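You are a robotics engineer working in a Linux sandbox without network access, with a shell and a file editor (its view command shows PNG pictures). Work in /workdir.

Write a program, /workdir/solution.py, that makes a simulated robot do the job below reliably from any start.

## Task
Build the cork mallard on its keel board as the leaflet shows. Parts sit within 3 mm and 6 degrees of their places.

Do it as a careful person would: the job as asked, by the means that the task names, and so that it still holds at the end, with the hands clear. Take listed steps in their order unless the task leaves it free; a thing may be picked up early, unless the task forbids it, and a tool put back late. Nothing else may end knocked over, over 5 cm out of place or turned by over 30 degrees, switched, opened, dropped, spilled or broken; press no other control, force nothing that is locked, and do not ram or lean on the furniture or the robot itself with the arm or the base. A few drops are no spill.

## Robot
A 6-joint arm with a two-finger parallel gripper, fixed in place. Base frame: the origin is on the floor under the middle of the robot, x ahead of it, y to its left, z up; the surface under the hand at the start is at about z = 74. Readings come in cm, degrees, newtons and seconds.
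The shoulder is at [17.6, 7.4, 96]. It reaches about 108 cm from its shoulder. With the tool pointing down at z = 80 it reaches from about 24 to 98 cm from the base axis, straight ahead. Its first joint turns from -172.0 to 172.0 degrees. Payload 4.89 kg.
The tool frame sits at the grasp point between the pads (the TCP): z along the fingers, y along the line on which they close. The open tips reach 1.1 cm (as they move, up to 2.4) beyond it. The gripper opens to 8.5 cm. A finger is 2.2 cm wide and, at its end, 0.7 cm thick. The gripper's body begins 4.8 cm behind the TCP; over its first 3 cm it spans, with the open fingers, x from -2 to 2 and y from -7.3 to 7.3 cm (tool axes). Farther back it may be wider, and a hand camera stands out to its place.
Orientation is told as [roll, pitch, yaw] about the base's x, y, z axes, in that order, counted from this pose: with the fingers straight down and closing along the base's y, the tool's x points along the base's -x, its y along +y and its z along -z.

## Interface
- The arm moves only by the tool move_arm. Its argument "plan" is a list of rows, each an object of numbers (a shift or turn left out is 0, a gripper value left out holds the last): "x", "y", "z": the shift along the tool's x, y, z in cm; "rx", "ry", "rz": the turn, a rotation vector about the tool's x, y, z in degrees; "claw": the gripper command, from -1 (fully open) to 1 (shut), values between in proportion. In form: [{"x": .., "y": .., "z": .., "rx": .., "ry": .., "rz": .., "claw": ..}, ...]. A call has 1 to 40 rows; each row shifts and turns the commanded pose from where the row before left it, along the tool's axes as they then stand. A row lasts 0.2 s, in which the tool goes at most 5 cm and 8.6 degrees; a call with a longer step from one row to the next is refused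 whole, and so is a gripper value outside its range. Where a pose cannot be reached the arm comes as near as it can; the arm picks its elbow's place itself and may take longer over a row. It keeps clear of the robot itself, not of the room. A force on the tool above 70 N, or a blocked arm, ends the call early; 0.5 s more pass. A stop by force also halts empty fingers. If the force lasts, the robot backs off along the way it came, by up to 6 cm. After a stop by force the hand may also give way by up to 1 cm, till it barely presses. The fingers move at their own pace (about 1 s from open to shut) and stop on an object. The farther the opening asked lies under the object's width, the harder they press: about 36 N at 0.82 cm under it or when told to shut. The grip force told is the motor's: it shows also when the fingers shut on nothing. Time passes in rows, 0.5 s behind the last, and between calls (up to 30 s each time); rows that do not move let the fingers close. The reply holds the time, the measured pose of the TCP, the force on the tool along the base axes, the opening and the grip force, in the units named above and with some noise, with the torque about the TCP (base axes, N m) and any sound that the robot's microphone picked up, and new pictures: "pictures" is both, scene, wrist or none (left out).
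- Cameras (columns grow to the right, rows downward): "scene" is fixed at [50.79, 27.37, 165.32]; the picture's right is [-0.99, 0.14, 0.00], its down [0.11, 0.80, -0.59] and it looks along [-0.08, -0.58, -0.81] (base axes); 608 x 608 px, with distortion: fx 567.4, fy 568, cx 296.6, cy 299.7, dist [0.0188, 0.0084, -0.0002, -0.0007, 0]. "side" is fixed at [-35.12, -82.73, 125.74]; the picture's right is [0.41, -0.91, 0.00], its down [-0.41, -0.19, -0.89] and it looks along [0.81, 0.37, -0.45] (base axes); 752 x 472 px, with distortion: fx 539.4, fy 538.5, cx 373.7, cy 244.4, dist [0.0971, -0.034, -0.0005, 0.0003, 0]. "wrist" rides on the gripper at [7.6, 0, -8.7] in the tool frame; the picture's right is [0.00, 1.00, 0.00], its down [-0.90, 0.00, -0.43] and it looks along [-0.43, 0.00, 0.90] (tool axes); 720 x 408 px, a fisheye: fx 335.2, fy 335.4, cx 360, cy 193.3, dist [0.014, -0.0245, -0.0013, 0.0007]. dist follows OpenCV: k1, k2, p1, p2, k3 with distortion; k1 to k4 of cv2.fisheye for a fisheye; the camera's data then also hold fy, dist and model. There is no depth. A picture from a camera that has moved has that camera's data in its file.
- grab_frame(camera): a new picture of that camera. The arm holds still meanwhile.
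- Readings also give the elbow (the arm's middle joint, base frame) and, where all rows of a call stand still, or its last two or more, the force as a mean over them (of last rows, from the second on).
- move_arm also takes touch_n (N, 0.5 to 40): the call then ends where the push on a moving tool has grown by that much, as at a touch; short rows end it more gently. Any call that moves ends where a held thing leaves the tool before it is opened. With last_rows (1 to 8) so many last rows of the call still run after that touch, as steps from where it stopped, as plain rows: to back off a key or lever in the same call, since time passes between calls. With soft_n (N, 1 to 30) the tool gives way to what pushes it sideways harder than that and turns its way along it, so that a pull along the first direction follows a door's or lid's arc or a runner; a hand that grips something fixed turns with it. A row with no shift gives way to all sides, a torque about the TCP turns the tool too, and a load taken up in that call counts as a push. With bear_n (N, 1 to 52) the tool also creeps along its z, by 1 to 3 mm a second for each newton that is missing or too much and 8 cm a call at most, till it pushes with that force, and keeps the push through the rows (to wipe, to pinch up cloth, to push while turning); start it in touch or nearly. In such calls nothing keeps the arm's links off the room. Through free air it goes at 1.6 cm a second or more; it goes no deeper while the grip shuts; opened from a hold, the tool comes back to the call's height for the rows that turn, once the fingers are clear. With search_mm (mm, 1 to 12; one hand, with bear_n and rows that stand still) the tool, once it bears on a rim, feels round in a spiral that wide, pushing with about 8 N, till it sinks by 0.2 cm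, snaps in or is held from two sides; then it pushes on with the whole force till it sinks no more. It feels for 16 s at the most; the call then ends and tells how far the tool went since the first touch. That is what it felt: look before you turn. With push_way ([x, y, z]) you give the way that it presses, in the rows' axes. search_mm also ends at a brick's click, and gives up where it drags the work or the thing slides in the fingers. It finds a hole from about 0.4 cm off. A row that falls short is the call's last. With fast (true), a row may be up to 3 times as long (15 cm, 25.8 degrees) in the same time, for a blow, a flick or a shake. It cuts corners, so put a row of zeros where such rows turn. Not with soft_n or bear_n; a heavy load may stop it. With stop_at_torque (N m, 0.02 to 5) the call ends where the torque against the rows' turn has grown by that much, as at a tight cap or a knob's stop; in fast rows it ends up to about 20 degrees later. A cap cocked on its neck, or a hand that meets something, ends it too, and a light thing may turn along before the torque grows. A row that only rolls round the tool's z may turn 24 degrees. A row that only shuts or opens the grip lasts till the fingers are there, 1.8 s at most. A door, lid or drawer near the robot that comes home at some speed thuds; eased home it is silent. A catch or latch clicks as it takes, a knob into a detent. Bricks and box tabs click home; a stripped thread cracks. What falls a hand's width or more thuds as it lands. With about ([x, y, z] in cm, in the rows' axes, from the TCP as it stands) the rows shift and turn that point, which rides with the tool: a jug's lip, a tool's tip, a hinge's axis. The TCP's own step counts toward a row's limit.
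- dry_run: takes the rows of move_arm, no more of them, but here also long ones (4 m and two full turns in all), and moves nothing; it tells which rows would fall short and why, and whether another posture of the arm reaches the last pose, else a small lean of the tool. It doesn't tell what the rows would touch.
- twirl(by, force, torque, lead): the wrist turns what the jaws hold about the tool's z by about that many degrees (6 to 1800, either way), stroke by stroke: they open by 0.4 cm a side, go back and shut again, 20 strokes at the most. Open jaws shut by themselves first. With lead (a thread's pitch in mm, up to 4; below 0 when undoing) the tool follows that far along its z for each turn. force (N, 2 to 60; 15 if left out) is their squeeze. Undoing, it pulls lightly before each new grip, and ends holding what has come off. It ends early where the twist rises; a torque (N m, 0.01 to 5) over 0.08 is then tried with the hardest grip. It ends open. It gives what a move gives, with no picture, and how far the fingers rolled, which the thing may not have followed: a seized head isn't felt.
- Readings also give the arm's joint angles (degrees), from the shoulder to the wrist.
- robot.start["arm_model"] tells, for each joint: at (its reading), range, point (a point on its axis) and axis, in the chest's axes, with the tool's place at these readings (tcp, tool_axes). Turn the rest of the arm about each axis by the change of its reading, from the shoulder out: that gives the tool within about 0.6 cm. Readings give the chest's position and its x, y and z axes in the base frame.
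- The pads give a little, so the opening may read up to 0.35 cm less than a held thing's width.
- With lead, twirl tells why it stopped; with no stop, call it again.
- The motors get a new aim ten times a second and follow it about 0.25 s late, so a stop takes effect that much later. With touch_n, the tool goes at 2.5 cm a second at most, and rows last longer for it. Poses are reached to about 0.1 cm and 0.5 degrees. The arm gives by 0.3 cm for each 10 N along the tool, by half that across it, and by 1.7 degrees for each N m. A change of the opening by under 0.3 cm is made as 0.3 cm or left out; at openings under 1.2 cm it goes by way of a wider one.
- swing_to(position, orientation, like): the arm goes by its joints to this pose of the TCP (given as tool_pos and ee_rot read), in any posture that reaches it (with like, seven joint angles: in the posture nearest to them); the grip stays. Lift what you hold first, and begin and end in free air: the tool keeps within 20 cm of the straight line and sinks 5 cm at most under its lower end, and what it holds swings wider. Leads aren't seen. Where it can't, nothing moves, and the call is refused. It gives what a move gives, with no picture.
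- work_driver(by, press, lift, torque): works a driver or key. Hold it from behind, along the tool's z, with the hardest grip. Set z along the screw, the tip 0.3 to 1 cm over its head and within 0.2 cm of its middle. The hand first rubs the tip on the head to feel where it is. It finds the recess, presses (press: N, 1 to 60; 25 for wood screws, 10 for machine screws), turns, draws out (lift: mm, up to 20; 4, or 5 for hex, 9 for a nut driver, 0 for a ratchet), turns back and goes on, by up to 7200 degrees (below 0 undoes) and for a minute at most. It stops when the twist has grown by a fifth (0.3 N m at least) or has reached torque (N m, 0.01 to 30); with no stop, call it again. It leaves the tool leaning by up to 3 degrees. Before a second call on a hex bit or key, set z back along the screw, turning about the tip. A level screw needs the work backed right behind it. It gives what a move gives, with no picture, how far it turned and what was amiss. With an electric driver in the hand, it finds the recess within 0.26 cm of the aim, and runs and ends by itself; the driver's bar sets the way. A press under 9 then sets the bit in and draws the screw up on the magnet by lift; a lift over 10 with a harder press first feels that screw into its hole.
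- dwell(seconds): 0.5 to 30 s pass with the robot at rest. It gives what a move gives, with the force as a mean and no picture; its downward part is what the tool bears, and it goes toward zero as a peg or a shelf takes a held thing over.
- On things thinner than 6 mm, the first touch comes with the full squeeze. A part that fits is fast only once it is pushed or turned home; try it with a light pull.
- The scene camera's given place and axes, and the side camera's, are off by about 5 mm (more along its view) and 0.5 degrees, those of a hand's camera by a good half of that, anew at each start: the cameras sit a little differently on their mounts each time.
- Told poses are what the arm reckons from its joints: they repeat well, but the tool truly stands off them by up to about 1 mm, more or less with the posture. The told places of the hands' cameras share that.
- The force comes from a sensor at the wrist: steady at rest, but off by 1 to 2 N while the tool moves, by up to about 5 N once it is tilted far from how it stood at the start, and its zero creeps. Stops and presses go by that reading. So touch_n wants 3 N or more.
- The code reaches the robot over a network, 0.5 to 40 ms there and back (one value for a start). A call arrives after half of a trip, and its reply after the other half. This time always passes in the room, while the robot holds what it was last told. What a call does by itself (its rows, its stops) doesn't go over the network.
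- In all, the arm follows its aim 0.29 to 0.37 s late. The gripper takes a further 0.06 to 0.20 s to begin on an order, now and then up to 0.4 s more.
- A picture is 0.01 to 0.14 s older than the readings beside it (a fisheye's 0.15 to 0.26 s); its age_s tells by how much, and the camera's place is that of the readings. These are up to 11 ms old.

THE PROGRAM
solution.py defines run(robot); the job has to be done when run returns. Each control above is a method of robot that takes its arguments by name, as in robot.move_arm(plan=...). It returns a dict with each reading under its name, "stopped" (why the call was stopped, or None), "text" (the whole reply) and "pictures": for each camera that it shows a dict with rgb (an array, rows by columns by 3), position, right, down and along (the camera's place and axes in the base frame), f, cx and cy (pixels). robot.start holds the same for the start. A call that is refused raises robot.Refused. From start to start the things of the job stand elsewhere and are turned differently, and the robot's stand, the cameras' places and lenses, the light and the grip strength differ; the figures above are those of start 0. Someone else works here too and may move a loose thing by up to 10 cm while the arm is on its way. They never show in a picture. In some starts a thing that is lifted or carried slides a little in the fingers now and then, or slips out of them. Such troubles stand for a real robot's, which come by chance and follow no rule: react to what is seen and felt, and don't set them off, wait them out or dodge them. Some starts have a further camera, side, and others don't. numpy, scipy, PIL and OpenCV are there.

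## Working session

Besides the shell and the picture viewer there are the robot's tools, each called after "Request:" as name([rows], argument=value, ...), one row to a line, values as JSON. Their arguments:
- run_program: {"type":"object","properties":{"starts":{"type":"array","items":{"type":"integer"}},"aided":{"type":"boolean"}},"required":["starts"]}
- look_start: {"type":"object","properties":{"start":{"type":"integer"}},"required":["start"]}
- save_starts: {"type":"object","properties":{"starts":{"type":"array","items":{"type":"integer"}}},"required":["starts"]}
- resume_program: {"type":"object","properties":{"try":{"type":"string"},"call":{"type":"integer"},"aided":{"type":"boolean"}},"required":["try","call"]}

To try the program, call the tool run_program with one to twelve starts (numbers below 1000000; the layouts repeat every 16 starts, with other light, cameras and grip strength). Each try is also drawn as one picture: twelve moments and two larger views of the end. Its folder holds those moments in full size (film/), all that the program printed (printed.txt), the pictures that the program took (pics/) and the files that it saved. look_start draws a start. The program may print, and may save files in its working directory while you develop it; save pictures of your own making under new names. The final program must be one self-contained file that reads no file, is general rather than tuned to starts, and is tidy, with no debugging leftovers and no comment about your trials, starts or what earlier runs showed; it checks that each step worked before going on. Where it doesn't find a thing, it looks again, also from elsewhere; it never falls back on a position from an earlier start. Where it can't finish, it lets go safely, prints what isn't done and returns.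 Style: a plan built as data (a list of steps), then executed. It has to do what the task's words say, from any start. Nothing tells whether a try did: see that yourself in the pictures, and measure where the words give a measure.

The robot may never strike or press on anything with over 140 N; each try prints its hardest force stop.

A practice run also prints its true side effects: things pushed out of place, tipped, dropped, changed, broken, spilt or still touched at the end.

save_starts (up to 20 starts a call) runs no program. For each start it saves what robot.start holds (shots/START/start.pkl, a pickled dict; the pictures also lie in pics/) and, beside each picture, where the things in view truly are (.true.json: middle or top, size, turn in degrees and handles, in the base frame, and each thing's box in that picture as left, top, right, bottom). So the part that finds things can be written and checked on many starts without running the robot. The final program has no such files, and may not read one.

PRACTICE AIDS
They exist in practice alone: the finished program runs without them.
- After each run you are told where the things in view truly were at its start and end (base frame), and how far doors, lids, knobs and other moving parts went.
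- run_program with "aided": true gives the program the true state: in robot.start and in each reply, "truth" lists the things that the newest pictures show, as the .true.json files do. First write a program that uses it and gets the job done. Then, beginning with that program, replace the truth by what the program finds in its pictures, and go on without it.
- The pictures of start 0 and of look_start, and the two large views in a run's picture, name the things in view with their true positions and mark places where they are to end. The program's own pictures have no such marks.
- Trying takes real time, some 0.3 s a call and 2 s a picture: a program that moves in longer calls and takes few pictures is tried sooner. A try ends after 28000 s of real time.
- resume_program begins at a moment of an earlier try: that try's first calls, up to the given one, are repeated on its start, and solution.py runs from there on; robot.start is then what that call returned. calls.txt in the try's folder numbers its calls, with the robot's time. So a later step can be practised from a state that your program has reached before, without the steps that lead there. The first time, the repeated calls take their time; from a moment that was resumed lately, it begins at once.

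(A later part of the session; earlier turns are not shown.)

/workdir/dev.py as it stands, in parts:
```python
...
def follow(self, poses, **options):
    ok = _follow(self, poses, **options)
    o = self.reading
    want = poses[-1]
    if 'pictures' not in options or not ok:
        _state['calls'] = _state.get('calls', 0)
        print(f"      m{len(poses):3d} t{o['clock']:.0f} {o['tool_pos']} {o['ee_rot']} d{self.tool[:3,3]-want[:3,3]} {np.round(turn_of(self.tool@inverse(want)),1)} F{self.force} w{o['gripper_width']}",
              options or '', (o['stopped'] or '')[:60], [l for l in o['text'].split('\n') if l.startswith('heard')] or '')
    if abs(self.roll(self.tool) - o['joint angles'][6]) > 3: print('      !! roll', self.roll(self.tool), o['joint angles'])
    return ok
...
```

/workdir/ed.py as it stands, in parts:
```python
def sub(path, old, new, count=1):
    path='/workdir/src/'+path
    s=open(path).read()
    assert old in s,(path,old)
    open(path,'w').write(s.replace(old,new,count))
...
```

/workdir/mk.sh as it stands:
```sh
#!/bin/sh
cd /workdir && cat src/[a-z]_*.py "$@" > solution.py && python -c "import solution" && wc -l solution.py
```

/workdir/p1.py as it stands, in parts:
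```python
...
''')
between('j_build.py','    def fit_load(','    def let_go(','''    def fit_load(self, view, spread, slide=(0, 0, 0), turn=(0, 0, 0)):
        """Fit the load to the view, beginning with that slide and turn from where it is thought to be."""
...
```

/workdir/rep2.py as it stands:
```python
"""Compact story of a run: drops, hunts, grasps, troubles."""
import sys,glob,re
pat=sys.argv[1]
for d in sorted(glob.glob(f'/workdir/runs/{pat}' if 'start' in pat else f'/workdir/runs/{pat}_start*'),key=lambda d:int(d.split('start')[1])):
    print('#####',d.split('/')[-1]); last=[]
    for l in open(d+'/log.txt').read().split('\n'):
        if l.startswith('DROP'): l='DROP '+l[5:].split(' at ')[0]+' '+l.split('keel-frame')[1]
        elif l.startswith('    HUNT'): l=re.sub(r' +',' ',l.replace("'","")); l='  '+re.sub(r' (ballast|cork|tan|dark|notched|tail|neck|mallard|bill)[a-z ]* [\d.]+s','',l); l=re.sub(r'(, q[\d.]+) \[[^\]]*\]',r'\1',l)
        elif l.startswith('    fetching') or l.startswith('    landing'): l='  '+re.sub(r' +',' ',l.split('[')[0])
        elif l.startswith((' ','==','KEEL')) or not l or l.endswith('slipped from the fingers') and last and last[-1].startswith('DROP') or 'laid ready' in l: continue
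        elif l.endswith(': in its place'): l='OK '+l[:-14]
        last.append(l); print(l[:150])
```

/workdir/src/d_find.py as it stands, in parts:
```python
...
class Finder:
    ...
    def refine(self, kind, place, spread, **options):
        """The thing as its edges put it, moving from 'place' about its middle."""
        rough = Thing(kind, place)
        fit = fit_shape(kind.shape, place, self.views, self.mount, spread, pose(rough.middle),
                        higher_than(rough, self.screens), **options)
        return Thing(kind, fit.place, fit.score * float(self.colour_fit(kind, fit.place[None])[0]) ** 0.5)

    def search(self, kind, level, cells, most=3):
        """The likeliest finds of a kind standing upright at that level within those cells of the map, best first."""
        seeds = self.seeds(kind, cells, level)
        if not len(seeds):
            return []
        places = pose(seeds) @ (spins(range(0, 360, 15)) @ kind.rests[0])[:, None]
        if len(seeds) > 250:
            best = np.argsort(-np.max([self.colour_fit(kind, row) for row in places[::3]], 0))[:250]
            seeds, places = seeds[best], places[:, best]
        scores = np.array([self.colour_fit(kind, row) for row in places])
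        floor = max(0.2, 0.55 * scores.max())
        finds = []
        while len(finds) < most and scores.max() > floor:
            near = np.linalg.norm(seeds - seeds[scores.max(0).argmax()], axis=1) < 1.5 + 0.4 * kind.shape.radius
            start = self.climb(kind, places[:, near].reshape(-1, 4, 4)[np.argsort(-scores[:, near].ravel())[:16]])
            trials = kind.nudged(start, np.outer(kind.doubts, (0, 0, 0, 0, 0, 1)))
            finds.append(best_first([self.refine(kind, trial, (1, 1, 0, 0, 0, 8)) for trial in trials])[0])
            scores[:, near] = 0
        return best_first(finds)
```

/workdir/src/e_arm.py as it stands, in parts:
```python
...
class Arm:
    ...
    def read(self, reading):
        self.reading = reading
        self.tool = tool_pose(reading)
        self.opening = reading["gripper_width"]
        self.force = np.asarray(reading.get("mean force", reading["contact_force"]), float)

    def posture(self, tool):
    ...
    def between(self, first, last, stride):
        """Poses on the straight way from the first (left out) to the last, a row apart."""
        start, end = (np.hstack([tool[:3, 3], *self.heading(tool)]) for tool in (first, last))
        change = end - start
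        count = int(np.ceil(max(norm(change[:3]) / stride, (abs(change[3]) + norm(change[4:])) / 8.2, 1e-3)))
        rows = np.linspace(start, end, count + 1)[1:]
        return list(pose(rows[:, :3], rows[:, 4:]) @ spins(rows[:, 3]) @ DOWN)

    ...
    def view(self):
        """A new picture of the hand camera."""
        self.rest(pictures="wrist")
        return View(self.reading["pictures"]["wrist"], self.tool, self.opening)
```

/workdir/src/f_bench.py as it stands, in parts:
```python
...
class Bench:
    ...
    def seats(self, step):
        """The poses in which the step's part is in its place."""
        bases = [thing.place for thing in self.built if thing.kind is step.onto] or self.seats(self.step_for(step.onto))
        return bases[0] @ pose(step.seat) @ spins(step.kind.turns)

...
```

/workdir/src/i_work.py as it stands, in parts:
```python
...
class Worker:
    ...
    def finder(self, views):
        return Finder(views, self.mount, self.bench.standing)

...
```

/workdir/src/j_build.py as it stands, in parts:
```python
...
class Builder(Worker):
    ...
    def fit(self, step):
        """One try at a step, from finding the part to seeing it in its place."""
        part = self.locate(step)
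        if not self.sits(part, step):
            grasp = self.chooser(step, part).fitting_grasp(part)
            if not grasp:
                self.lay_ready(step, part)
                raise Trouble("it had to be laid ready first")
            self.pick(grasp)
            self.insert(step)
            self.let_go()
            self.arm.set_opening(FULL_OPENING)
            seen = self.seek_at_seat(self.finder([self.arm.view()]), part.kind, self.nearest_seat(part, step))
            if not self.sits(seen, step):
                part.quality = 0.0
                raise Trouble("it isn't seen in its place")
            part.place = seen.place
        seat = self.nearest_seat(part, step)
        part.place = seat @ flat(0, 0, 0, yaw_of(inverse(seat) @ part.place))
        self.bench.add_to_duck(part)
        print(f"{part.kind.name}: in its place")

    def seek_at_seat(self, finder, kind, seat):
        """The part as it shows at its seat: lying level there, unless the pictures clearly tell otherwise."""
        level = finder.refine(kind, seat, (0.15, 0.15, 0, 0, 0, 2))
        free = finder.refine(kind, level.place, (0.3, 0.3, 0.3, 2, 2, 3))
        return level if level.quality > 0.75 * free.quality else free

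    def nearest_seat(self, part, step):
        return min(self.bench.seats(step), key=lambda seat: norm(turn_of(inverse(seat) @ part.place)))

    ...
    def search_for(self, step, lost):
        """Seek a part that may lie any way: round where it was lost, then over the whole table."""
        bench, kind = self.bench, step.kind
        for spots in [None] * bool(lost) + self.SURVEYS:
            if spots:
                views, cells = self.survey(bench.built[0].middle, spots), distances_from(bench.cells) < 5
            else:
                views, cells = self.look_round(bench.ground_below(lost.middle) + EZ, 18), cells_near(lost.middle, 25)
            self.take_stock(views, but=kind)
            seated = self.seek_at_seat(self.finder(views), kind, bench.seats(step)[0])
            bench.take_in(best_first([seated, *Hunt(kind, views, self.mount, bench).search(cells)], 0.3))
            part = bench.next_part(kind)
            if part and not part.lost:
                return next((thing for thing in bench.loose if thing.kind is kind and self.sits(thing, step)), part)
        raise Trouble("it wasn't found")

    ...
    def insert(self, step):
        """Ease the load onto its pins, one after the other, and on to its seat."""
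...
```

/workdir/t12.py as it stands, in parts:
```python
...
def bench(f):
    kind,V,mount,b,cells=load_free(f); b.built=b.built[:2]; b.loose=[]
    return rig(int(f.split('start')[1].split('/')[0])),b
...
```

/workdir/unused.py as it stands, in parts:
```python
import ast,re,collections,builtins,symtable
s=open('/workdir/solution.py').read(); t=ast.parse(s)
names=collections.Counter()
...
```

```bash
cd /workdir && cat > /tmp/e.py <<'EOF'
import sys; sys.path.insert(0,'/workdir')
from ed import *
sub('e_arm.py','''        self.force = np.asarray(reading.get("mean force", reading["contact_force"]), float)
''','')
between('j_build.py','    def seek_at_seat(','    def nearest_seat','')
sub('j_build.py','self.seek_at_seat(self.finder([self.arm.view()]), part.kind, self.nearest_seat(part, step))','self.finder([self.arm.view()]).at_seat(part.kind, self.nearest_seat(part, step))')
sub('j_build.py','self.seek_at_seat(self.finder(views), kind, bench.seats(step)[0])','self.finder(views).at_seat(kind, bench.seats(step)[0])')
sub('d_find.py','''    def search(self, kind, level''','''    def at_seat(self, kind, seat):
        """The part as it shows at its seat: lying level there, unless the pictures clearly tell otherwise."""
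        level = self.refine(kind, seat, (0.15, 0.15, 0, 0, 0, 2))
        free = self.refine(kind, level.place, (0.3, 0.3, 0.3, 2, 2, 3))
        return level if level.quality > 0.75 * free.quality else free

    def search(self, kind, level''')
s=open('/workdir/dev.py').read().replace("F{self.force}","F{np.asarray(o.get('mean force', o['contact_force']), float)}"); open('/workdir/dev.py','w').write(s)
EOF
python /tmp/e.py && ./mk.sh && python unused.py; cat g1.py; grep -l "cork back" runs/0*/log.txt runs/0*/printed.txt 2>/dev/null | xargs grep -h "HUNT.* cork back" | cut -c1-170 | head -40
```

```text
2102 solution.py
long []
from load import *
class R: pass
def rig(start):
    r=R(); r.start=pickle.load(open(f'shots/{start}/start.pkl','rb')); return Arm(r)
def show(arm,b,part):
    step=next(s for s in PLAN if s.kind is part.kind)
    c=Chooser(arm,b,step,[part],[]); t=time.time()
    g=None
    if g: print('fits',round(g.cost,2)); return None
    g=c.fetching_grasp(part)
    if not g: print(f'NO GRASP {time.time()-t:.1f}s'); return None
    l=c.landing(g.load)
    print(f'grasp {time.time()-t:.1f}s cost{g.cost:.1f} lean{angle_between(g.tool[:3,2],-EZ):.0f} w{g.load.width} at{inverse(g.load.hold)[:3,3]}','landing',l and f'cost{l.cost:.1f} lean{angle_between(l.tool[:3,2],-EZ):.0f} heldtilt{Thing(part.kind,l.tool@g.load.hold).tilt:.0f} resttilt{Thing(part.kind,l.place).tilt:.0f} {l.place[:3,3]}')
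    return l and l.place
if __name__=='__main__':
  for f,st in (('011_start6/free01',6),('011_start1/free04',1)):
    kind,V,mount,b,cells=load_free('runs/'+f+'.pkl')
    part=Hunt(kind,V,mount,b).search(cells)[0]; b.loose=[t for t in b.loose if t.kind is not kind]+[part]
    show(rig(st),b,part)
  arm=rig(1); b.loose=[]; Chooser.can_fit=lambda s,l:True
  for kind in dict.fromkeys(s.kind for s in PLAN):
    for down,rest in zip(kind.topples,kind.rests[1:]):
      for yaw in (120,):
        part=Thing(kind,flat(68,-20,b.top,yaw)@rest,1); b.loose=[part]
        print(kind.name,np.round(down,2),end=': '); show(arm,b,part)
    HUNT14 cork back 2.6s low-0.1 ['q0.18 [ 72.79 -65.88  78.05] yaw-150 tilt144', 'q0.11 [ 81.04 -61.18  77.16] yaw23 tilt120'] o124
    HUNT12 cork back 3.1s low-0.2 ['q0.91 [ 50.62 -46.76  76.05] yaw-156 tilt5', 'q0.65 [ 51.13 -47.45  73.83] yaw-160 tilt169'] o109
    HUNT13 cork back 1.6s low-0.1 ['q0.92 [ 50.58 -46.76  76.08] yaw-155 tilt5', 'q0.58 [ 50.69 -47.13  73.06] yaw-155 tilt170'] o112
    HUNT11 cork back 2.0s low-0.1 ['q0.91 [ 57.21 -31.07  75.63] yaw-151 tilt178', 'q0.76 [ 57.14 -31.14  79.13] yaw-151 tilt2'] o106
    HUNT12 cork back 2.2s low-0.1 ['q0.87 [ 57.25 -31.04  75.65] yaw-151 tilt178', 'q0.51 [ 57.28 -31.01  78.58] yaw-151 tilt1'] o109
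    HUNT13 cork back 2.8s low-0.1 ['q0.89 [ 57.26 -31.04  75.67] yaw-151 tilt178', 'q0.52 [ 57.27 -31.02  78.7 ] yaw-151 tilt1'] o112
    HUNT14 cork back 2.4s low-0.1 ['q0.88 [ 57.24 -31.04  75.67] yaw-151 tilt178', 'q0.71 [ 57.13 -31.09  79.17] yaw-151 tilt2'] o115
    HUNT15 cork back 2.3s low-0.1 ['q0.90 [ 57.26 -31.03  75.69] yaw-151 tilt178', 'q0.72 [ 57.15 -31.08  79.18] yaw-151 tilt2'] o118
    HUNT16 cork back 2.2s low-0.1 ['q0.91 [ 57.26 -31.03  75.69] yaw-151 tilt178', 'q0.73 [ 57.15 -31.08  79.19] yaw-151 tilt2'] o121
    HUNT17 cork back 2.7s low-0.1 ['q0.91 [ 57.25 -31.03  75.69] yaw-151 tilt178', 'q0.60 [ 57.2  -31.01  79.07] yaw-151 tilt3'] o124
    HUNT18 cork back 2.3s low-0.1 ['q0.90 [ 57.26 -31.03  75.69] yaw-151 tilt178', 'q0.51 [ 57.25 -30.97  78.64] yaw-151 tilt2'] o127
    HUNT19 cork back 2.9s low-0.1 ['q0.90 [ 57.26 -31.04  75.68] yaw-151 tilt178', 'q0.72 [ 57.15 -31.08  79.18] yaw-151 tilt2'] o130
    HUNT20 cork back 2.3s low-0.1 ['q0.90 [ 57.26 -31.04  75.67] yaw-151 tilt178', 'q0.72 [ 57.14 -31.08  79.16] yaw-151 tilt2'] o133
    HUNT1 cork back 2.1s low-0.1 ['q0.90 [ 57.25 -31.03  75.65] yaw-151 tilt178', 'q0.73 [ 57.13 -31.07  79.14] yaw-151 tilt2'] o3
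    HUNT2 cork back 2.9s low-0.1 ['q0.89 [ 57.25 -31.03  75.68] yaw-151 tilt178', 'q0.71 [ 57.14 -31.08  79.17] yaw-151 tilt2'] o6
    HUNT3 cork back 2.2s low-0.1 ['q0.90 [ 57.26 -31.05  75.68] yaw-151 tilt178', 'q0.72 [ 57.15 -31.1   79.17] yaw-151 tilt2'] o11
    HUNT4 cork back 2.4s low-0.1 ['q0.91 [ 57.27 -31.03  75.7 ] yaw-151 tilt178', 'q0.49 [ 57.23 -30.94  78.62] yaw-151 tilt2'] o14
    HUNT5 cork back 2.5s low-0.1 ['q0.87 [ 57.23 -31.05  75.64] yaw-151 tilt178', 'q0.72 [ 57.12 -31.08  79.13] yaw-151 tilt2'] o19
    HUNT6 cork back 3.2s low-0.1 ['q0.91 [ 57.25 -31.03  75.67] yaw-151 tilt178', 'q0.74 [ 57.15 -31.07  79.17] yaw-151 tilt2'] o22
    HUNT7 cork back 2.0s low-0.1 ['q0.90 [ 57.27 -31.01  75.69] yaw-151 tilt178', 'q0.45 [ 57.44 -31.18  78.25] yaw-152 tilt11'] o27
    HUNT8 cork back 2.7s low-0.1 ['q0.90 [ 57.25 -31.03  75.67] yaw-151 tilt178', 'q0.74 [ 57.15 -31.08  79.17] yaw-151 tilt2'] o30
    HUNT9 cork back 2.4s low-0.1 ['q0.91 [ 57.26 -31.05  75.67] yaw-151 tilt178', 'q0.74 [ 57.16 -31.1   79.16] yaw-151 tilt2'] o35
    HUNT10 cork back 2.1s low-0.1 ['q0.91 [ 57.25 -31.05  75.67] yaw-151 tilt178', 'q0.73 [ 57.15 -31.1   79.17] yaw-151 tilt2'] o38
    HUNT11 cork back 2.2s low-0.1 ['q0.90 [ 57.38 -31.26  75.67] yaw-151 tilt178', 'q0.45 [ 57.32 -31.07  77.44] yaw-151 tilt8'] o43
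    HUNT12 cork back 2.1s low-0.1 ['q0.91 [ 57.37 -31.24  75.69] yaw-151 tilt178', 'q0.73 [ 57.27 -31.3   79.19] yaw-151 tilt2'] o46
    HUNT13 cork back 2.4s low-0.1 ['q0.91 [ 57.38 -31.24  75.68] yaw-151 tilt178', 'q0.74 [ 57.27 -31.29  79.18] yaw-151 tilt2'] o51
    HUNT14 cork back 1.8s low-0.1 ['q0.89 [ 57.37 -31.24  75.67] yaw-151 tilt178', 'q0.37 [ 57.62 -31.13  75.65] yaw29 tilt171'] o54
    HUNT15 cork back 2.5s low-0.1 ['q0.89 [ 57.38 -31.26  75.66] yaw-151 tilt178', 'q0.73 [ 57.27 -31.27  79.15] yaw-151 tilt2'] o59
    HUNT16 cork back 2.6s low-0.1 ['q0.90 [ 57.38 -31.27  75.67] yaw-151 tilt178', 'q0.73 [ 57.27 -31.31  79.16] yaw-151 tilt2'] o62
    HUNT17 cork back 2.3s low-0.1 ['q0.90 [ 57.64 -31.81  75.66] yaw-152 tilt178', 'q0.52 [ 57.46 -31.8   78.45] yaw-151 tilt8'] o67
    HUNT18 cork back 2.3s low-0.1 ['q0.90 [ 57.63 -31.82  75.69] yaw-152 tilt178', 'q0.73 [ 57.53 -31.87  79.19] yaw-152 tilt2'] o70
    HUNT19 cork back 2.4s low-0.1 ['q0.91 [ 57.69 -31.91  75.67] yaw-152 tilt178', 'q0.74 [ 57.58 -31.94  79.17] yaw-152 tilt2'] o75
    HUNT20 cork back 2.2s low-0.1 ['q0.90 [ 57.68 -31.89  75.68] yaw-152 tilt178', 'q0.73 [ 57.57 -31.94  79.18] yaw-152 tilt2'] o78
    HUNT21 cork back 2.5s low-0.1 ['q0.88 [ 57.92 -32.35  75.65] yaw-152 tilt178', 'q0.73 [ 57.81 -32.38  79.15] yaw-152 tilt2'] o83
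    HUNT22 cork back 2.7s low-0.1 ['q0.90 [ 57.93 -32.36  75.68] yaw-152 tilt178', 'q0.73 [ 57.83 -32.39  79.17] yaw-152 tilt2'] o86
    HUNT23 cork back 2.1s low-0.1 ['q0.89 [ 57.91 -32.35  75.65] yaw-152 tilt178', 'q0.74 [ 57.81 -32.39  79.15] yaw-152 tilt2'] o91
    HUNT24 cork back 2.7s low-0.1 ['q0.91 [ 57.93 -32.35  75.68] yaw-152 tilt178', 'q0.74 [ 57.83 -32.39  79.17] yaw-152 tilt2'] o94
    HUNT25 cork back 2.8s low-0.1 ['q0.91 [ 57.92 -32.37  75.68] yaw-152 tilt178', 'q0.74 [ 57.82 -32.41  79.17] yaw-152 tilt2'] o99
    HUNT26 cork back 2.3s low-0.1 ['q0.89 [ 57.93 -32.37  75.67] yaw-152 tilt178', 'q0.41 [ 57.95 -32.51  76.33] yaw-153 tilt12'] o102
    HUNT27 cork back 2.0s low-0.1 ['q0.91 [ 57.92 -32.37  75.67] yaw-152 tilt178', 'q0.75 [ 57.81 -32.4   79.17] yaw-152 tilt2'] o107xargs: grep: terminated by signal 13
```

```bash
cd /workdir && grep -l "HUNT.* cork back.*tilt178" runs/0*/log.txt runs/0*/printed.txt; f=$(grep -l "HUNT.* cork back.*tilt178" runs/0*/printed.txt | tail -1); grep -v "^      m" $f | grep -v "stock\|refine" | sed -n 20,48p | cut -c1-190; sed -i 's/^  for f,st in.*/  for f,st in ():/; s/^  arm=rig(1); b.loose/  kind,V,mount,b,cells=load_free("runs\/011_start1\/free04.pkl"); arm=rig(1); b.loose/' g1.py; python g1.py
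```

```text
runs/012_start7/log.txt
runs/013_start7/log.txt
runs/014_start7/log.txt
runs/012_start7/printed.txt
runs/013_start7/printed.txt
runs/014_start7/printed.txt
    HUNT7 cork back 2.9s low-0.1 ['q0.89 [ 50.21 -36.1   75.66] yaw-129 tilt178', 'q0.75 [ 50.16 -36.15  79.15] yaw-129 tilt2'] o27
    HUNT8 cork back 2.7s low-0.1 ['q0.90 [ 50.2  -36.07  75.69] yaw-129 tilt178', 'q0.73 [ 50.13 -36.13  79.18] yaw-129 tilt2'] o30
    fitting_grasp 0.0s None 
    fetching_grasp 0.6s cost15.05 lean52 [ 56.42 -28.41  78.22] grip [-9.75  0.   -0.4 ] [-160.4    0.    81.7]
cork back: the fingers didn't close on it
== cork back cpu 33
    HUNT9 cork back 2.5s low-0.1 ['q0.91 [ 47.87 -38.96  75.68] yaw-129 tilt178', 'q0.74 [ 47.8  -39.05  79.17] yaw-129 tilt2'] o35
    HUNT10 cork back 2.7s low-0.1 ['q0.89 [ 47.86 -38.95  75.68] yaw-129 tilt178', 'q0.72 [ 47.79 -39.03  79.18] yaw-129 tilt2'] o38
    fitting_grasp 0.0s None 
    fetching_grasp 0.6s cost15.05 lean52 [ 54.05 -31.26  78.2 ] grip [-9.75  0.   -0.4 ] [-160.4    0.    81.7]
cork back: the fingers didn't close on it
== cork back cpu 42
    HUNT11 cork back 1.7s low-0.1 ['q0.90 [ 46.78 -41.16  75.68] yaw-119 tilt178', 'q0.47 [ 46.84 -41.36  76.29] yaw-118 tilt174'] o43
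    HUNT12 cork back 2.4s low-0.1 ['q0.88 [ 46.74 -41.17  75.67] yaw-119 tilt178', 'q0.70 [ 46.7  -41.22  79.13] yaw-119 tilt2'] o46
    fitting_grasp 0.0s None 
    fetching_grasp 0.7s cost15.06 lean52 [ 51.46 -32.5   78.19] grip [-9.75 -0.   -0.4 ] [-160.4    0.    81.7]
cork back: the fingers didn't close on it
== cork back cpu 49
    HUNT13 cork back 2.3s low-0.1 ['q0.89 [ 44.2  -43.98  75.64] yaw-123 tilt178', 'q0.72 [ 44.14 -44.08  79.14] yaw-123 tilt2'] o51
    HUNT14 cork back 2.0s low-0.1 ['q0.89 [ 44.18 -43.95  75.68] yaw-123 tilt178', 'q0.72 [ 44.11 -44.03  79.17] yaw-123 tilt2'] o54
    fitting_grasp 0.0s None 
    fetching_grasp 0.6s cost15.06 lean52 [ 49.56 -35.68  78.18] grip [-9.75  0.   -0.4 ] [-160.4    0.    81.7]
cork back: the fingers didn't close on it
== cork back cpu 56
    HUNT15 cork back 2.0s low-0.1 ['q0.91 [ 42.34 -47.04  75.67] yaw-123 tilt178', 'q0.74 [ 42.27 -47.14  79.16] yaw-123 tilt2'] o59
    HUNT16 cork back 1.7s low-0.1 ['q0.90 [ 42.32 -47.02  75.68] yaw-123 tilt178', 'q0.33 [ 42.64 -46.52  75.66] yaw57 tilt171'] o62
    fitting_grasp 0.0s None 
    fetching_grasp 0.7s cost15.05 lean52 [ 47.67 -38.73  78.18] grip [-9.75  0.   -0.4 ] [-160.4    0.    81.7]
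cork back: the fingers didn't close on it
ballast weight [0. 1. 0.]: grasp 2.5s cost6.9 lean45 w3.4 at[-0.   -1.29  2.04] landing cost4.2 lean34 heldtilt11 resttilt0 [ 76.   -11.    74.02]
tan cork ring [0. 0. 1.]: grasp 0.8s cost17.9 lean54 w2.8 at[ 4.35 -4.18 -0.6 ] landing cost10.9 lean51 heldtilt75 resttilt0 [ 79.2  -23.    74.02]
dark cork ring [0. 0. 1.]: grasp 0.8s cost18.1 lean45 w2.8 at[ 1.68  4.2  -0.83] landing cost12.4 lean60 heldtilt75 resttilt0 [ 79.2  -23.    74.02]
notched cork ring [0. 0. 1.]: grasp 0.8s cost18.1 lean45 w2.6 at[ 1.69  4.05 -0.83] landing cost12.4 lean60 heldtilt75 resttilt0 [ 79.17 -23.    74.02]
tail board [0. 1. 0.]: grasp 1.7s cost7.4 lean0 w1.0 at[-1.8  -2.63  0.5 ] landing cost7.7 lean49 heldtilt41 resttilt0 [ 75.91 -11.    74.02]
tail board [-0. -1. -0.]: grasp 1.8s cost7.4 lean0 w1.0 at[-1.8   2.63  0.5 ] landing cost7.7 lean49 heldtilt41 resttilt0 [ 75.91 -11.    74.02]
tail board [0.   0.81 0.58]: grasp 1.2s cost12.1 lean36 w1.0 at[-1.8  -2.63  0.5 ] landing cost7.7 lean49 heldtilt41 resttilt0 [ 75.91 -11.    74.02]
tail board [ 0.   -0.81  0.58]: grasp 1.4s cost12.1 lean36 w1.0 at[-1.8   2.63  0.5 ] landing cost7.7 lean49 heldtilt41 resttilt0 [ 75.91 -11.    74.02]
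tail board [0.35 0.   0.94]: grasp 2.1s cost12.8 lean52 w3.6 at[-6.71 -0.    0.01] landing cost9.4 lean53 heldtilt55 resttilt0 [ 82.09 -11.    74.02]
cork back [0.   0.62 0.78]: grasp 1.0s cost14.0 lean52 w0.94 at[ 8.3  -3.63  0.47] landing cost7.8 lean49 heldtilt41 resttilt0 [ 76.17 -19.9   74.02]
cork back [ 0.   -0.62  0.78]: grasp 1.0s cost14.0 lean52 w0.94 at[8.3  3.63 0.47] landing cost7.8 lean49 heldtilt41 resttilt0 [ 79.2  -20.    74.02]
cork back [0. 0. 1.]: NO GRASP 0.3s
neck collar [0. 1. 0.]: grasp 2.0s cost6.9 lean45 w3.92 at[-0.   -1.35  1.9 ] landing cost4.2 lean34 heldtilt11 resttilt0 [ 76.   -11.    74.02]
neck collar [1. 1. 0.]: grasp 2.0s cost7.4 lean45 w3.92 at[-0.96 -0.96  1.9 ] landing cost4.2 lean34 heldtilt11 resttilt0 [ 76.   -11.    74.02]
mallard head [ 0.    1.   -0.05]: grasp 1.1s cost7.0 lean51 w5.48 at[ 0.68 -0.59  4.62] landing cost3.4 lean36 heldtilt0 resttilt0 [ 73.   -16.32  74.02]
mallard head [ 0.   -1.   -0.05]: grasp 1.1s cost7.0 lean42 w5.48 at[0.68 0.71 4.51] landing cost4.0 lean45 heldtilt0 resttilt0 [ 70.   -19.32  74.02]
mallard head [ 1.    0.   -0.56]: grasp 1.0s cost4.6 lean52 w3.95 at[0.83 0.   4.85] landing cost1.6 lean9 heldtilt0 resttilt0 [ 72.32 -17.    74.02]
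mallard head [1. 0. 0.]: grasp 1.2s cost6.7 lean45 w3.95 at[ 0.25 -0.    4.55] landing cost4.0 lean45 heldtilt0 resttilt0 [ 76.59 -10.66  74.02]
mallard head [-1. -0. -0.]: grasp 1.2s cost6.7 lean45 w3.95 at[1.75 0.   4.55] landing cost4.0 lean45 heldtilt0 resttilt0 [ 73.68 -17.    74.02]
bill [0. 1. 0.]: grasp 0.6s cost8.0 lean36 w5.43 at[ 1.2  -1.33  1.26] landing cost5.2 lean20 heldtilt34 resttilt0 [ 76.   -12.21  73.9 ]
bill [-0. -1. -0.]: grasp 0.6s cost8.0 lean54 w5.43 at[1.2  0.96 1.63] landing cost4.0 lean2 heldtilt34 resttilt0 [ 76.   -12.21  73.9 ]
bill [0.33 0.   0.94]: grasp 0.7s cost15.7 lean44 w2.05 at[-1.18  0.   -0.52] landing cost9.9 lean49 heldtilt68 resttilt0 [ 74.05 -13.39  73.9 ]
```

```bash
cd /workdir && ./mk.sh dev.py
```

```text
2241 solution.py
```

Request:
run_program(starts=[44,47,55,56,57,58,59,60,61,62,63,64])

```text
start 44: the program ran to its end; ended at 595 s after 300 calls; force stops 0; side effects: none; picture: runs/019_start44/film.png
truly, at the start (base frame, cm): ballast weight middle [56.1, -62.5, 74.7], turned 0.0 degrees; ballast weight middle [47.8, -34.9, 74.7], turned -109.0 degrees; tan cork ring middle [30.8, -57.5, 74.9], turned -137.0 degrees; dark cork ring middle [86.0, -20.5, 74.9], turned -138.0 degrees; notched cork ring middle [43.0, -78.9, 74.9], turned 110.0 degrees; tail board middle [43.2, -42.9, 75.5], turned 115.0 degrees; cork back middle [69.7, -14.3, 75.8], turned 63.0 degrees; neck collar middle [60.1, -28.6, 74.4], turned -45.0 degrees; mallard head middle [62.7, -65.4, 76.9], turned 65.0 degrees; bill middle [97.0, -34.7, 74.9], turned 7.0 degrees; keel board middle [60.1, -44.5, 80.9], turned -135.0 degrees
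truly, at the end (base frame, cm): ballast weight middle [62.2, -42.5, 78.9], turned 30.0 degrees; ballast weight middle [58.7, -46.1, 78.9], turned 69.0 degrees; tan cork ring middle [60.1, -44.5, 79.1], turned -135.0 degrees; dark cork ring middle [60.1, -44.6, 80.8], turned -135.0 degrees; notched cork ring middle [60.2, -44.5, 82.5], turned -135.0 degrees; tail board middle [68.2, -36.6, 83.9], turned -135.0 degrees; cork back middle [60.1, -44.5, 85.2], turned -135.0 degrees; neck collar middle [54.6, -49.9, 84.7], turned -135.0 degrees; mallard head middle [54.2, -50.5, 88.1], turned -136.0 degrees; bill middle [51.2, -53.2, 88.6], turned -136.0 degrees; keel board middle [60.2, -44.5, 80.9], turned -135.0 degrees; leaflet middle [83.7, -65.8, 87.3], turned -132.0 degrees
The mallard is built.

start 47: the program ran to its end; ended at 505 s after 268 calls; force stops 0; side effects: none; picture: runs/019_start47/film.png
truly, at the start (base frame, cm): ballast weight middle [48.8, -35.5, 74.7], turned 42.0 degrees; ballast weight middle [69.2, -36.3, 74.7], turned -124.0 degrees; tan cork ring middle [17.1, -62.5, 74.9], turned -140.0 degrees; dark cork ring middle [84.8, -28.9, 74.9], turned 117.0 degrees; notched cork ring middle [37.0, -79.8, 74.9], turned 149.0 degrees; tail board middle [36.4, -43.4, 75.5], turned -26.0 degrees; cork back middle [59.6, -15.1, 75.8], turned 45.0 degrees; neck collar middle [73.8, -44.2, 74.4], turned 18.0 degrees; mallard head middle [43.1, -63.0, 76.9], turned 0.0 degrees; bill middle [64.5, -29.1, 74.9], turned -162.0 degrees
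truly, at the end (base frame, cm): ballast weight middle [51.6, -46.0, 78.9], turned -54.0 degrees; tan cork ring middle [53.0, -44.5, 79.1], turned -135.0 degrees; dark cork ring middle [53.1, -44.5, 80.8], turned -135.0 degrees; notched cork ring middle [53.0, -44.5, 82.5], turned -135.0 degrees; tail board middle [61.1, -36.4, 83.9], turned -135.0 degrees; cork back middle [53.1, -44.5, 85.2], turned -135.0 degrees; neck collar middle [47.5, -49.9, 84.7], turned 45.0 degrees; mallard head middle [47.1, -50.5, 88.1], turned -135.0 degrees; bill middle [44.2, -53.3, 88.6], turned -134.0 degrees; keel board middle [53.1, -44.5, 80.9], turned -135.0 degrees; leaflet middle [75.4, -67.3, 87.3], turned -139.0 degrees
The mallard is built.

start 55: the program ran to its end; ended at 516 s after 256 calls; force stops 0; side effects: none; picture: runs/019_start55/film.png
truly, at the start (base frame, cm): ballast weight middle [61.7, -56.1, 74.7], turned 93.0 degrees; ballast weight middle [28.0, -45.2, 74.7], turned 35.0 degrees; tan cork ring middle [24.6, -61.6, 74.9], turned -134.0 degrees; dark cork ring middle [89.8, -30.5, 74.9], turned -47.0 degrees; notched cork ring middle [35.4, -70.5, 74.9], turned -131.0 degrees; tail board middle [39.8, -40.2, 75.5], turned 43.0 degrees; cork back middle [63.1, -23.9, 75.8], turned -133.0 degrees; neck collar middle [49.7, -36.6, 74.4], turned -164.0 degrees; mallard head middle [55.7, -68.1, 76.9], turned 114.0 degrees; bill middle [78.1, -42.8, 74.9], turned -21.0 degrees; keel board middle [56.6, -48.1, 80.9], turned -135.0 degrees
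truly, at the end (base frame, cm): ballast weight middle [55.1, -49.6, 78.9], turned 18.0 degrees; ballast weight middle [58.7, -46.1, 78.9], turned 27.0 degrees; tan cork ring middle [56.6, -48.1, 79.1], turned -135.0 degrees; dark cork ring middle [56.6, -48.0, 80.8], turned -135.0 degrees; notched cork ring middle [56.6, -48.1, 82.5], turned -135.0 degrees; tail board middle [64.6, -40.1, 83.9], turned -135.0 degrees; cork back middle [56.6, -48.1, 85.2], turned -135.0 degrees; neck collar middle [51.1, -53.5, 84.7], turned 134.0 degrees; mallard head middle [50.7, -54.0, 88.1], turned -135.0 degrees; bill middle [47.8, -56.8, 88.6], turned -135.0 degrees; keel board middle [56.6, -48.0, 80.9], turned -135.0 degrees; leaflet middle [78.3, -70.3, 87.3], turned -140.0 degrees
The mallard is built.

start 56: the program ran to its end; ended at 583 s after 292 calls; force stops 0; side effects: none; picture: runs/019_start56/film.png
truly, at the start (base frame, cm): ballast weight middle [44.7, -33.0, 74.7], turned -141.0 degrees; ballast weight middle [52.7, -31.8, 74.7], turned 105.0 degrees; tan cork ring middle [19.1, -60.4, 74.9], turned -126.0 degrees; dark cork ring middle [76.3, -25.6, 74.9], turned -138.0 degrees; notched cork ring middle [33.4, -67.7, 74.9], turned -135.0 degrees; tail board middle [33.8, -45.8, 75.5], turned 126.0 degrees; cork back middle [62.2, -16.4, 75.8], turned -150.0 degrees; neck collar middle [41.0, -43.8, 74.4], turned -35.0 degrees; mallard head middle [47.9, -71.5, 76.9], turned -97.0 degrees; bill middle [55.2, -56.3, 74.9], turned -128.0 degrees
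truly, at the end (base frame, cm): ballast weight middle [51.5, -46.0, 78.9], turned -1.0 degrees; ballast weight middle [55.1, -42.6, 78.9], turned 29.0 degrees; tan cork ring middle [53.1, -44.5, 79.1], turned -135.0 degrees; dark cork ring middle [53.1, -44.5, 80.8], turned -135.0 degrees; notched cork ring middle [53.1, -44.5, 82.5], turned -135.0 degrees; tail board middle [61.1, -36.5, 83.9], turned -135.0 degrees; cork back middle [53.1, -44.5, 85.2], turned -135.0 degrees; neck collar middle [47.5, -50.0, 84.7], turned 45.0 degrees; mallard head middle [47.2, -50.5, 88.1], turned -135.0 degrees; bill middle [44.2, -53.5, 88.5], turned -135.0 degrees; keel board middle [53.1, -44.5, 80.9], turned -135.0 degrees; leaflet middle [76.9, -59.7, 87.3], turned -127.0 degrees
The mallard is built.

start 57: the program ran to its end; ended at 496 s after 245 calls; force stops 0; side effects: none; picture: runs/019_start57/film.png
truly, at the start (base frame, cm): ballast weight middle [43.5, -71.0, 74.7], turned 129.0 degrees; ballast weight middle [65.1, -47.1, 74.7], turned -40.0 degrees; tan cork ring middle [14.9, -68.2, 74.9], turned -135.0 degrees; dark cork ring middle [78.8, -36.4, 74.9], turned -166.0 degrees; notched cork ring middle [37.6, -93.4, 74.9], turned 130.0 degrees; tail board middle [33.6, -48.4, 75.5], turned -17.0 degrees; cork back middle [62.9, -20.9, 75.8], turned 23.0 degrees; neck collar middle [40.9, -43.5, 74.4], turned 18.0 degrees; mallard head middle [47.0, -78.6, 76.9], turned -143.0 degrees; bill middle [62.7, -65.3, 74.9], turned 44.0 degrees; keel board middle [49.5, -55.1, 80.9], turned -135.0 degrees
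truly, at the end (base frame, cm): ballast weight middle [51.5, -53.0, 78.9], turned 54.0 degrees; ballast weight middle [48.0, -56.6, 78.9], turned -170.0 degrees; tan cork ring middle [49.5, -55.0, 79.1], turned -135.0 degrees; dark cork ring middle [49.6, -55.2, 80.8], turned -135.0 degrees; notched cork ring middle [49.6, -55.1, 82.5], turned -135.0 degrees; tail board middle [57.5, -47.1, 83.9], turned -135.0 degrees; cork back middle [49.5, -55.1, 85.2], turned -135.0 degrees; neck collar middle [44.0, -60.7, 84.7], turned 45.0 degrees; mallard head middle [43.7, -61.1, 88.1], turned -135.0 degrees; bill middle [40.7, -63.9, 88.6], turned -135.0 degrees; keel board middle [49.5, -55.1, 80.9], turned -135.0 degrees; leaflet middle [78.3, -69.1, 87.3], turned -135.0 degrees
The mallard is built.

start 58: the program ran to its end; ended at 465 s after 251 calls; force stops 0; side effects: none; picture: runs/019_start58/film.png
truly, at the start (base frame, cm): ballast weight middle [44.4, -46.4, 74.7], turned -77.0 degrees; ballast weight middle [46.8, -27.9, 74.7], turned 156.0 degrees; tan cork ring middle [28.4, -57.3, 74.9], turned -136.0 degrees; dark cork ring middle [89.7, -31.8, 74.9], turned -132.0 degrees; notched cork ring middle [42.5, -70.1, 74.9], turned -126.0 degrees; tail board middle [42.3, -40.1, 75.5], turned -136.0 degrees; cork back middle [74.5, -17.8, 75.8], turned -128.0 degrees; neck collar middle [51.2, -34.6, 74.4], turned -126.0 degrees; mallard head middle [60.7, -60.1, 76.9], turned 176.0 degrees; bill middle [60.9, -29.3, 74.9], turned 146.0 degrees
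truly, at the end (base frame, cm): ballast weight middle [58.7, -46.1, 78.9], turned 136.0 degrees; ballast weight middle [62.2, -42.6, 78.9], turned 146.0 degrees; tan cork ring middle [60.1, -44.5, 79.1], turned -135.0 degrees; dark cork ring middle [60.2, -44.5, 80.8], turned -135.0 degrees; notched cork ring middle [60.2, -44.5, 82.5], turned -135.0 degrees; tail board middle [68.1, -36.5, 83.9], turned -135.0 degrees; cork back middle [60.1, -44.5, 85.2], turned -135.0 degrees; neck collar middle [54.6, -50.0, 84.7], turned -46.0 degrees; mallard head middle [54.3, -50.5, 88.1], turned -135.0 degrees; bill middle [51.3, -53.3, 88.6], turned -135.0 degrees; keel board middle [60.2, -44.5, 80.9], turned -135.0 degrees; leaflet middle [82.6, -65.7, 87.3], turned -138.0 degrees
The mallard is built.

start 59: the program ran to its end; ended at 527 s after 278 calls; force stops 0; side effects: none; picture: runs/019_start59/film.png
truly, at the start (base frame, cm): ballast weight middle [47.0, -38.0, 74.7], turned -53.0 degrees; ballast weight middle [52.3, -17.1, 74.7], turned -8.0 degrees; tan cork ring middle [25.8, -52.8, 74.9], turned -141.0 degrees; dark cork ring middle [89.6, -20.4, 74.9], turned 52.0 degrees; notched cork ring middle [40.7, -76.6, 74.9], turned 114.0 degrees; tail board middle [39.9, -33.3, 75.5], turned -165.0 degrees; cork back middle [70.9, -11.0, 75.8], turned -118.0 degrees; neck collar middle [54.7, -25.8, 74.4], turned -117.0 degrees; mallard head middle [59.5, -57.0, 76.9], turned -35.0 degrees; bill middle [70.5, -40.7, 74.9], turned -140.0 degrees; keel board middle [56.6, -41.0, 80.9], turned -135.0 degrees
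truly, at the end (base frame, cm): ballast weight middle [55.1, -42.5, 78.9], turned -158.0 degrees; ballast weight middle [58.6, -39.0, 78.9], turned -27.0 degrees; tan cork ring middle [56.5, -40.9, 79.1], turned -135.0 degrees; dark cork ring middle [56.6, -40.9, 80.8], turned -135.0 degrees; notched cork ring middle [56.6, -41.0, 82.5], turned -135.0 degrees; tail board middle [64.6, -33.1, 83.9], turned -135.0 degrees; cork back middle [56.6, -40.9, 85.2], turned -135.0 degrees; neck collar middle [51.1, -46.5, 84.7], turned -135.0 degrees; mallard head middle [50.7, -47.0, 88.1], turned -135.0 degrees; bill middle [47.8, -49.8, 88.6], turned -135.0 degrees; keel board middle [56.6, -41.0, 80.9], turned -135.0 degrees; leaflet middle [79.9, -58.9, 87.3], turned -138.0 degrees
The mallard is built.

start 60: the program ran to its end; ended at 632 s after 307 calls; force stops 0; side effects: none; picture: runs/019_start60/film.png
truly, at the start (base frame, cm): ballast weight middle [56.1, -62.5, 74.7], turned 0.0 degrees; ballast weight middle [47.7, -34.9, 74.7], turned -109.0 degrees; tan cork ring middle [30.8, -57.5, 74.9], turned -137.0 degrees; dark cork ring middle [86.0, -20.5, 74.9], turned -138.0 degrees; notched cork ring middle [43.0, -78.9, 74.9], turned 110.0 degrees; tail board middle [43.2, -42.9, 75.5], turned 115.0 degrees; cork back middle [69.7, -14.3, 75.8], turned 63.0 degrees; neck collar middle [60.1, -28.6, 74.4], turned -45.0 degrees; mallard head middle [62.7, -65.5, 76.9], turned 65.0 degrees; bill middle [97.0, -34.7, 74.9], turned 7.0 degrees
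truly, at the end (base frame, cm): ballast weight middle [62.2, -42.5, 78.9], turned 24.0 degrees; ballast weight middle [58.6, -46.0, 78.9], turned 60.0 degrees; tan cork ring middle [60.1, -44.5, 79.1], turned -135.0 degrees; dark cork ring middle [60.2, -44.5, 80.8], turned -135.0 degrees; notched cork ring middle [60.1, -44.5, 82.5], turned -135.0 degrees; tail board middle [68.1, -36.5, 83.9], turned -135.0 degrees; cork back middle [60.1, -44.5, 85.2], turned -135.0 degrees; neck collar middle [54.7, -50.0, 84.7], turned -135.0 degrees; mallard head middle [54.3, -50.5, 88.1], turned -135.0 degrees; bill middle [51.4, -53.3, 88.6], turned -135.0 degrees; keel board middle [60.1, -44.5, 80.9], turned -135.0 degrees; leaflet middle [83.8, -65.9, 87.3], turned -132.0 degrees
The mallard is built.

start 61: the program ran to its end; ended at 577 s after 280 calls; force stops 0; side effects: none; picture: runs/019_start61/film.png
truly, at the start (base frame, cm): ballast weight middle [53.1, -38.9, 74.7], turned -44.0 degrees; ballast weight middle [58.9, -67.9, 74.7], turned -159.0 degrees; tan cork ring middle [23.7, -58.3, 74.9], turned -137.0 degrees; dark cork ring middle [87.2, -29.4, 74.9], turned 70.0 degrees; notched cork ring middle [34.4, -78.7, 74.9], turned -49.0 degrees; tail board middle [41.2, -39.5, 75.5], turned -91.0 degrees; cork back middle [72.3, -18.7, 75.8], turned 40.0 degrees; neck collar middle [58.2, -29.7, 74.4], turned -133.0 degrees; mallard head middle [53.4, -84.7, 76.9], turned 147.0 degrees; bill middle [71.4, -50.2, 74.9], turned 78.0 degrees
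truly, at the end (base frame, cm): ballast weight middle [55.1, -49.6, 78.9], turned 18.0 degrees; ballast weight middle [58.6, -46.0, 78.9], turned 121.0 degrees; tan cork ring middle [56.6, -48.1, 79.1], turned -135.0 degrees; dark cork ring middle [56.6, -48.1, 80.8], turned -135.0 degrees; notched cork ring middle [56.6, -48.1, 82.5], turned -135.0 degrees; tail board middle [64.6, -40.0, 83.9], turned -135.0 degrees; cork back middle [56.6, -48.1, 85.2], turned -135.0 degrees; neck collar middle [51.2, -53.6, 84.7], turned -135.0 degrees; mallard head middle [50.8, -54.1, 88.1], turned -135.0 degrees; bill middle [47.9, -56.9, 88.6], turned -135.0 degrees; keel board middle [56.6, -48.1, 80.9], turned -135.0 degrees; leaflet middle [79.1, -69.9, 87.3], turned -133.0 degrees
The mallard is built.

start 62: the program ran to its end; ended at 487 s after 257 calls; force stops 0; side effects: none; picture: runs/019_start62/film.png
truly, at the start (base frame, cm): ballast weight middle [40.8, -44.2, 74.7], turned 156.0 degrees; ballast weight middle [26.9, -47.3, 74.7], turned -46.0 degrees; tan cork ring middle [12.4, -72.5, 74.9], turned -150.0 degrees; dark cork ring middle [85.0, -47.1, 74.9], turned -53.0 degrees; notched cork ring middle [27.1, -85.9, 74.9], turned -131.0 degrees; tail board middle [30.4, -53.5, 75.5], turned -156.0 degrees; cork back middle [57.3, -23.7, 75.8], turned -130.0 degrees; neck collar middle [44.8, -37.4, 74.4], turned -174.0 degrees; mallard head middle [57.8, -69.5, 76.9], turned 103.0 degrees; bill middle [71.2, -51.4, 74.9], turned -49.0 degrees; keel board middle [49.5, -55.2, 80.9], turned -135.0 degrees
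truly, at the end (base frame, cm): ballast weight middle [48.0, -56.7, 78.9], turned -11.0 degrees; ballast weight middle [51.5, -53.1, 78.9], turned -37.0 degrees; tan cork ring middle [49.5, -55.1, 79.1], turned -135.0 degrees; dark cork ring middle [49.6, -55.1, 80.8], turned -135.0 degrees; notched cork ring middle [49.5, -55.1, 82.5], turned -135.0 degrees; tail board middle [57.6, -47.1, 83.9], turned -135.0 degrees; cork back middle [49.5, -55.1, 85.2], turned -135.0 degrees; neck collar middle [44.0, -60.7, 84.7], turned -135.0 degrees; mallard head middle [43.6, -61.1, 88.1], turned -135.0 degrees; bill middle [40.7, -63.9, 88.6], turned -135.0 degrees; keel board middle [49.5, -55.1, 80.9], turned -135.0 degrees; leaflet middle [70.7, -80.3, 87.3], turned -130.0 degrees
The mallard is built.

start 63: the program ran to its end; ended at 536 s after 265 calls; force stops 0; side effects: none; picture: runs/019_start63/film.png
truly, at the start (base frame, cm): ballast weight middle [48.8, -35.5, 74.7], turned 42.0 degrees; ballast weight middle [69.2, -36.3, 74.7], turned -124.0 degrees; tan cork ring middle [17.1, -62.5, 74.9], turned -140.0 degrees; dark cork ring middle [84.8, -28.9, 74.9], turned 117.0 degrees; notched cork ring middle [37.0, -79.8, 74.9], turned 149.0 degrees; tail board middle [36.4, -43.4, 75.5], turned -26.0 degrees; cork back middle [59.6, -15.1, 75.8], turned 45.0 degrees; neck collar middle [73.8, -44.2, 74.4], turned 18.0 degrees; mallard head middle [43.1, -63.0, 76.9], turned 0.0 degrees; bill middle [64.5, -29.1, 74.9], turned -162.0 degrees; keel board middle [53.0, -44.5, 80.9], turned -135.0 degrees
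truly, at the end (base frame, cm): ballast weight middle [51.5, -46.0, 78.9], turned -45.0 degrees; ballast weight middle [55.1, -42.6, 78.9], turned -109.0 degrees; tan cork ring middle [53.1, -44.5, 79.1], turned -135.0 degrees; dark cork ring middle [53.1, -44.5, 80.8], turned -135.0 degrees; notched cork ring middle [53.1, -44.6, 82.5], turned -135.0 degrees; tail board middle [61.1, -36.6, 83.9], turned -135.0 degrees; cork back middle [53.1, -44.6, 85.2], turned -135.0 degrees; neck collar middle [47.6, -50.0, 84.7], turned 45.0 degrees; mallard head middle [47.2, -50.5, 88.1], turned -135.0 degrees; bill middle [44.2, -53.3, 88.6], turned -135.0 degrees; keel board middle [53.1, -44.5, 80.9], turned -135.0 degrees; leaflet middle [75.4, -67.3, 87.3], turned -139.0 degrees
The mallard is built.

start 64: the program ran to its end; ended at 485 s after 257 calls; force stops 0; side effects: none; picture: runs/019_start64/film.png
truly, at the start (base frame, cm): ballast weight middle [62.9, -28.4, 74.7], turned -105.0 degrees; ballast weight middle [37.1, -39.1, 74.7], turned 10.0 degrees; tan cork ring middle [17.7, -57.4, 74.9], turned -135.0 degrees; dark cork ring middle [79.8, -26.0, 74.9], turned -133.0 degrees; notched cork ring middle [33.2, -72.1, 74.9], turned 154.0 degrees; tail board middle [47.0, -31.0, 75.5], turned -7.0 degrees; cork back middle [64.0, -13.1, 75.8], turned -127.0 degrees; neck collar middle [71.0, -42.5, 74.4], turned 29.0 degrees; mallard head middle [68.5, -50.8, 76.9], turned 54.0 degrees; bill middle [55.8, -62.7, 74.9], turned -140.0 degrees; keel board middle [53.0, -44.5, 80.9], turned -135.0 degrees
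truly, at the end (base frame, cm): ballast weight middle [55.1, -42.4, 78.9], turned -99.0 degrees; ballast weight middle [51.5, -46.0, 78.9], turned -156.0 degrees; tan cork ring middle [53.1, -44.5, 79.1], turned -135.0 degrees; dark cork ring middle [53.1, -44.5, 80.8], turned -135.0 degrees; notched cork ring middle [53.1, -44.5, 82.5], turned -135.0 degrees; tail board middle [61.0, -36.5, 83.9], turned -133.0 degrees; cork back middle [53.0, -44.5, 85.2], turned -135.0 degrees; neck collar middle [47.6, -50.1, 84.7], turned 45.0 degrees; mallard head middle [47.2, -50.5, 88.1], turned -135.0 degrees; bill middle [44.3, -53.3, 88.6], turned -135.0 degrees; keel board middle [53.1, -44.5, 80.9], turned -135.0 degrees; leaflet middle [76.8, -66.6, 87.3], turned -139.0 degrees
The mallard is built.
```

```bash
cd /workdir && python rep2.py 019 | grep -v "^OK" | cut -c1-200 | head -90; grep -h "measu s0.[0-4]" runs/019_*/log.txt | cut -c1-170
```

```text
##### 019_start44
cork back: it slipped from the fingers
   HUNT1 low-0.2 [q0.94 [ 69.77 -14.68 75.63] yaw63 tilt1, q0.41 yaw-122 tilt3] o60
cork back: it slipped from the fingers
   HUNT2 low-0.2 [q0.94 [ 69.98 -15.18 75.64] yaw66 tilt0, q0.45 yaw64 tilt164] o68
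bill: it slipped from the fingers
   HUNT3 low-0.1 [q0.86 [ 81.48 -42.69 74.79] yaw-30 tilt4, q0.74 yaw-31 tilt162] o101
The mallard is built.
##### 019_start47
ballast weight: it slipped from the fingers
   HUNT1 low-0.1 [q0.87 [ 49.1 -35.95 74.56] yaw60 tilt2, q0.87 yaw-120 tilt2] o8
The mallard is built.
##### 019_start55
notched cork ring: it slipped from the fingers
   HUNT1 low-0.1 [q0.80 [ 36.28 -70.98 74.72] yaw-131 tilt0, q0.47 yaw-131 tilt173] o42
The mallard is built.
##### 019_start56
   fetching_grasp 0.5s cost1.95 lean0 
   landing 2.1s cost0.73 lean0 
cork back: it slipped from the fingers
   HUNT1 low-0.1 [q0.95 [ 62.32 -15.92 75.65] yaw-146 tilt0, q0.57 yaw-146 tilt177] o63
The mallard is built.
##### 019_start57
The mallard is built.
##### 019_start58
The mallard is built.
##### 019_start59
   fetching_grasp 0.4s cost0.50 lean0 
   landing 0.8s cost0.39 lean0 
notched cork ring: it slipped from the fingers
   HUNT1 low-0.1 [q0.86 [ 40.55 -76.89 74.72] yaw113 tilt0, q0.49 yaw113 tilt175] o45
The mallard is built.
##### 019_start60
mallard head: it slipped from the fingers
   HUNT1 low-0.2 [q0.87 [ 56.99 -75.03 75.74] yaw-62 tilt89, q0.58 yaw-69 tilt77] o77
   HUNT2 low-0.1 [q0.79 [ 56.94 -74.98 75.86] yaw-62 tilt88, q0.45 yaw119 tilt88] o80
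   fetching_grasp 0.9s cost8.48 lean25 
   landing 0.6s cost5.67 lean55 
   HUNT3 low-0.1 [q0.82 [ 51.84 -71.12 76.84] yaw-58 tilt0, q0.60 yaw-61 tilt16] o87
   HUNT4 low17.3 [q0.05 [87.28 2.55 93.88] yaw144 tilt80, q0.04 yaw131 tilt94] o101
   HUNT5 low0.4 [q0.71 [ 96.64 -34.21 75.32] yaw4 tilt5, q0.64 yaw13 tilt53] o106
   HUNT6 low0.0 [q0.88 [ 96.95 -34.66 74.82] yaw7 tilt1, q0.58 yaw8 tilt161] o109
The mallard is built.
##### 019_start61
ballast weight: the fingers didn't close on it
   HUNT1 low-0.1 [q0.93 [ 48.7 -32.25 74.64] yaw-44 tilt0, q0.93 yaw43 tilt2] o7
ballast weight: it slipped from the fingers
   HUNT2 low-0.1 [q0.84 [ 58.78 -57.84 74.75] yaw-3 tilt6, q0.83 yaw-60 tilt2] o23
   HUNT3 low0.0 [q0.89 [ 58.82 -57.86 74.74] yaw90 tilt0, q0.88 yaw-36 tilt0] o26
The mallard is built.
##### 019_start62
The mallard is built.
##### 019_start63
bill: it slipped from the fingers
   HUNT1 low-0.1 [q0.91 [ 61.61 -24.76 74.79] yaw-55 tilt2, q0.74 yaw-56 tilt175] o86
The mallard is built.
##### 019_start64
The mallard is built.
    measu s0.28/0.79 change [ 0.49 -0.01  0.18] [ 0.   2.  -0.1] seat [ 3.35 -0.03 -0.2 ] [ 0.  -1.8  0. ] o94
    measu s0.49/0.88 change [-0.01 -0.01 -0.04] [3.6 0.  0. ] seat [-0.02  0.06  5.33] [ 3.6  0.1 -0.2] o24
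    measu s0.45/0.90 change [ 0.01 -0.04 -0.07] [ 3.7 -0.1  0.2] seat [0.02 0.12 9.6 ] [ 3.7  0.2 -0.5] o38
```

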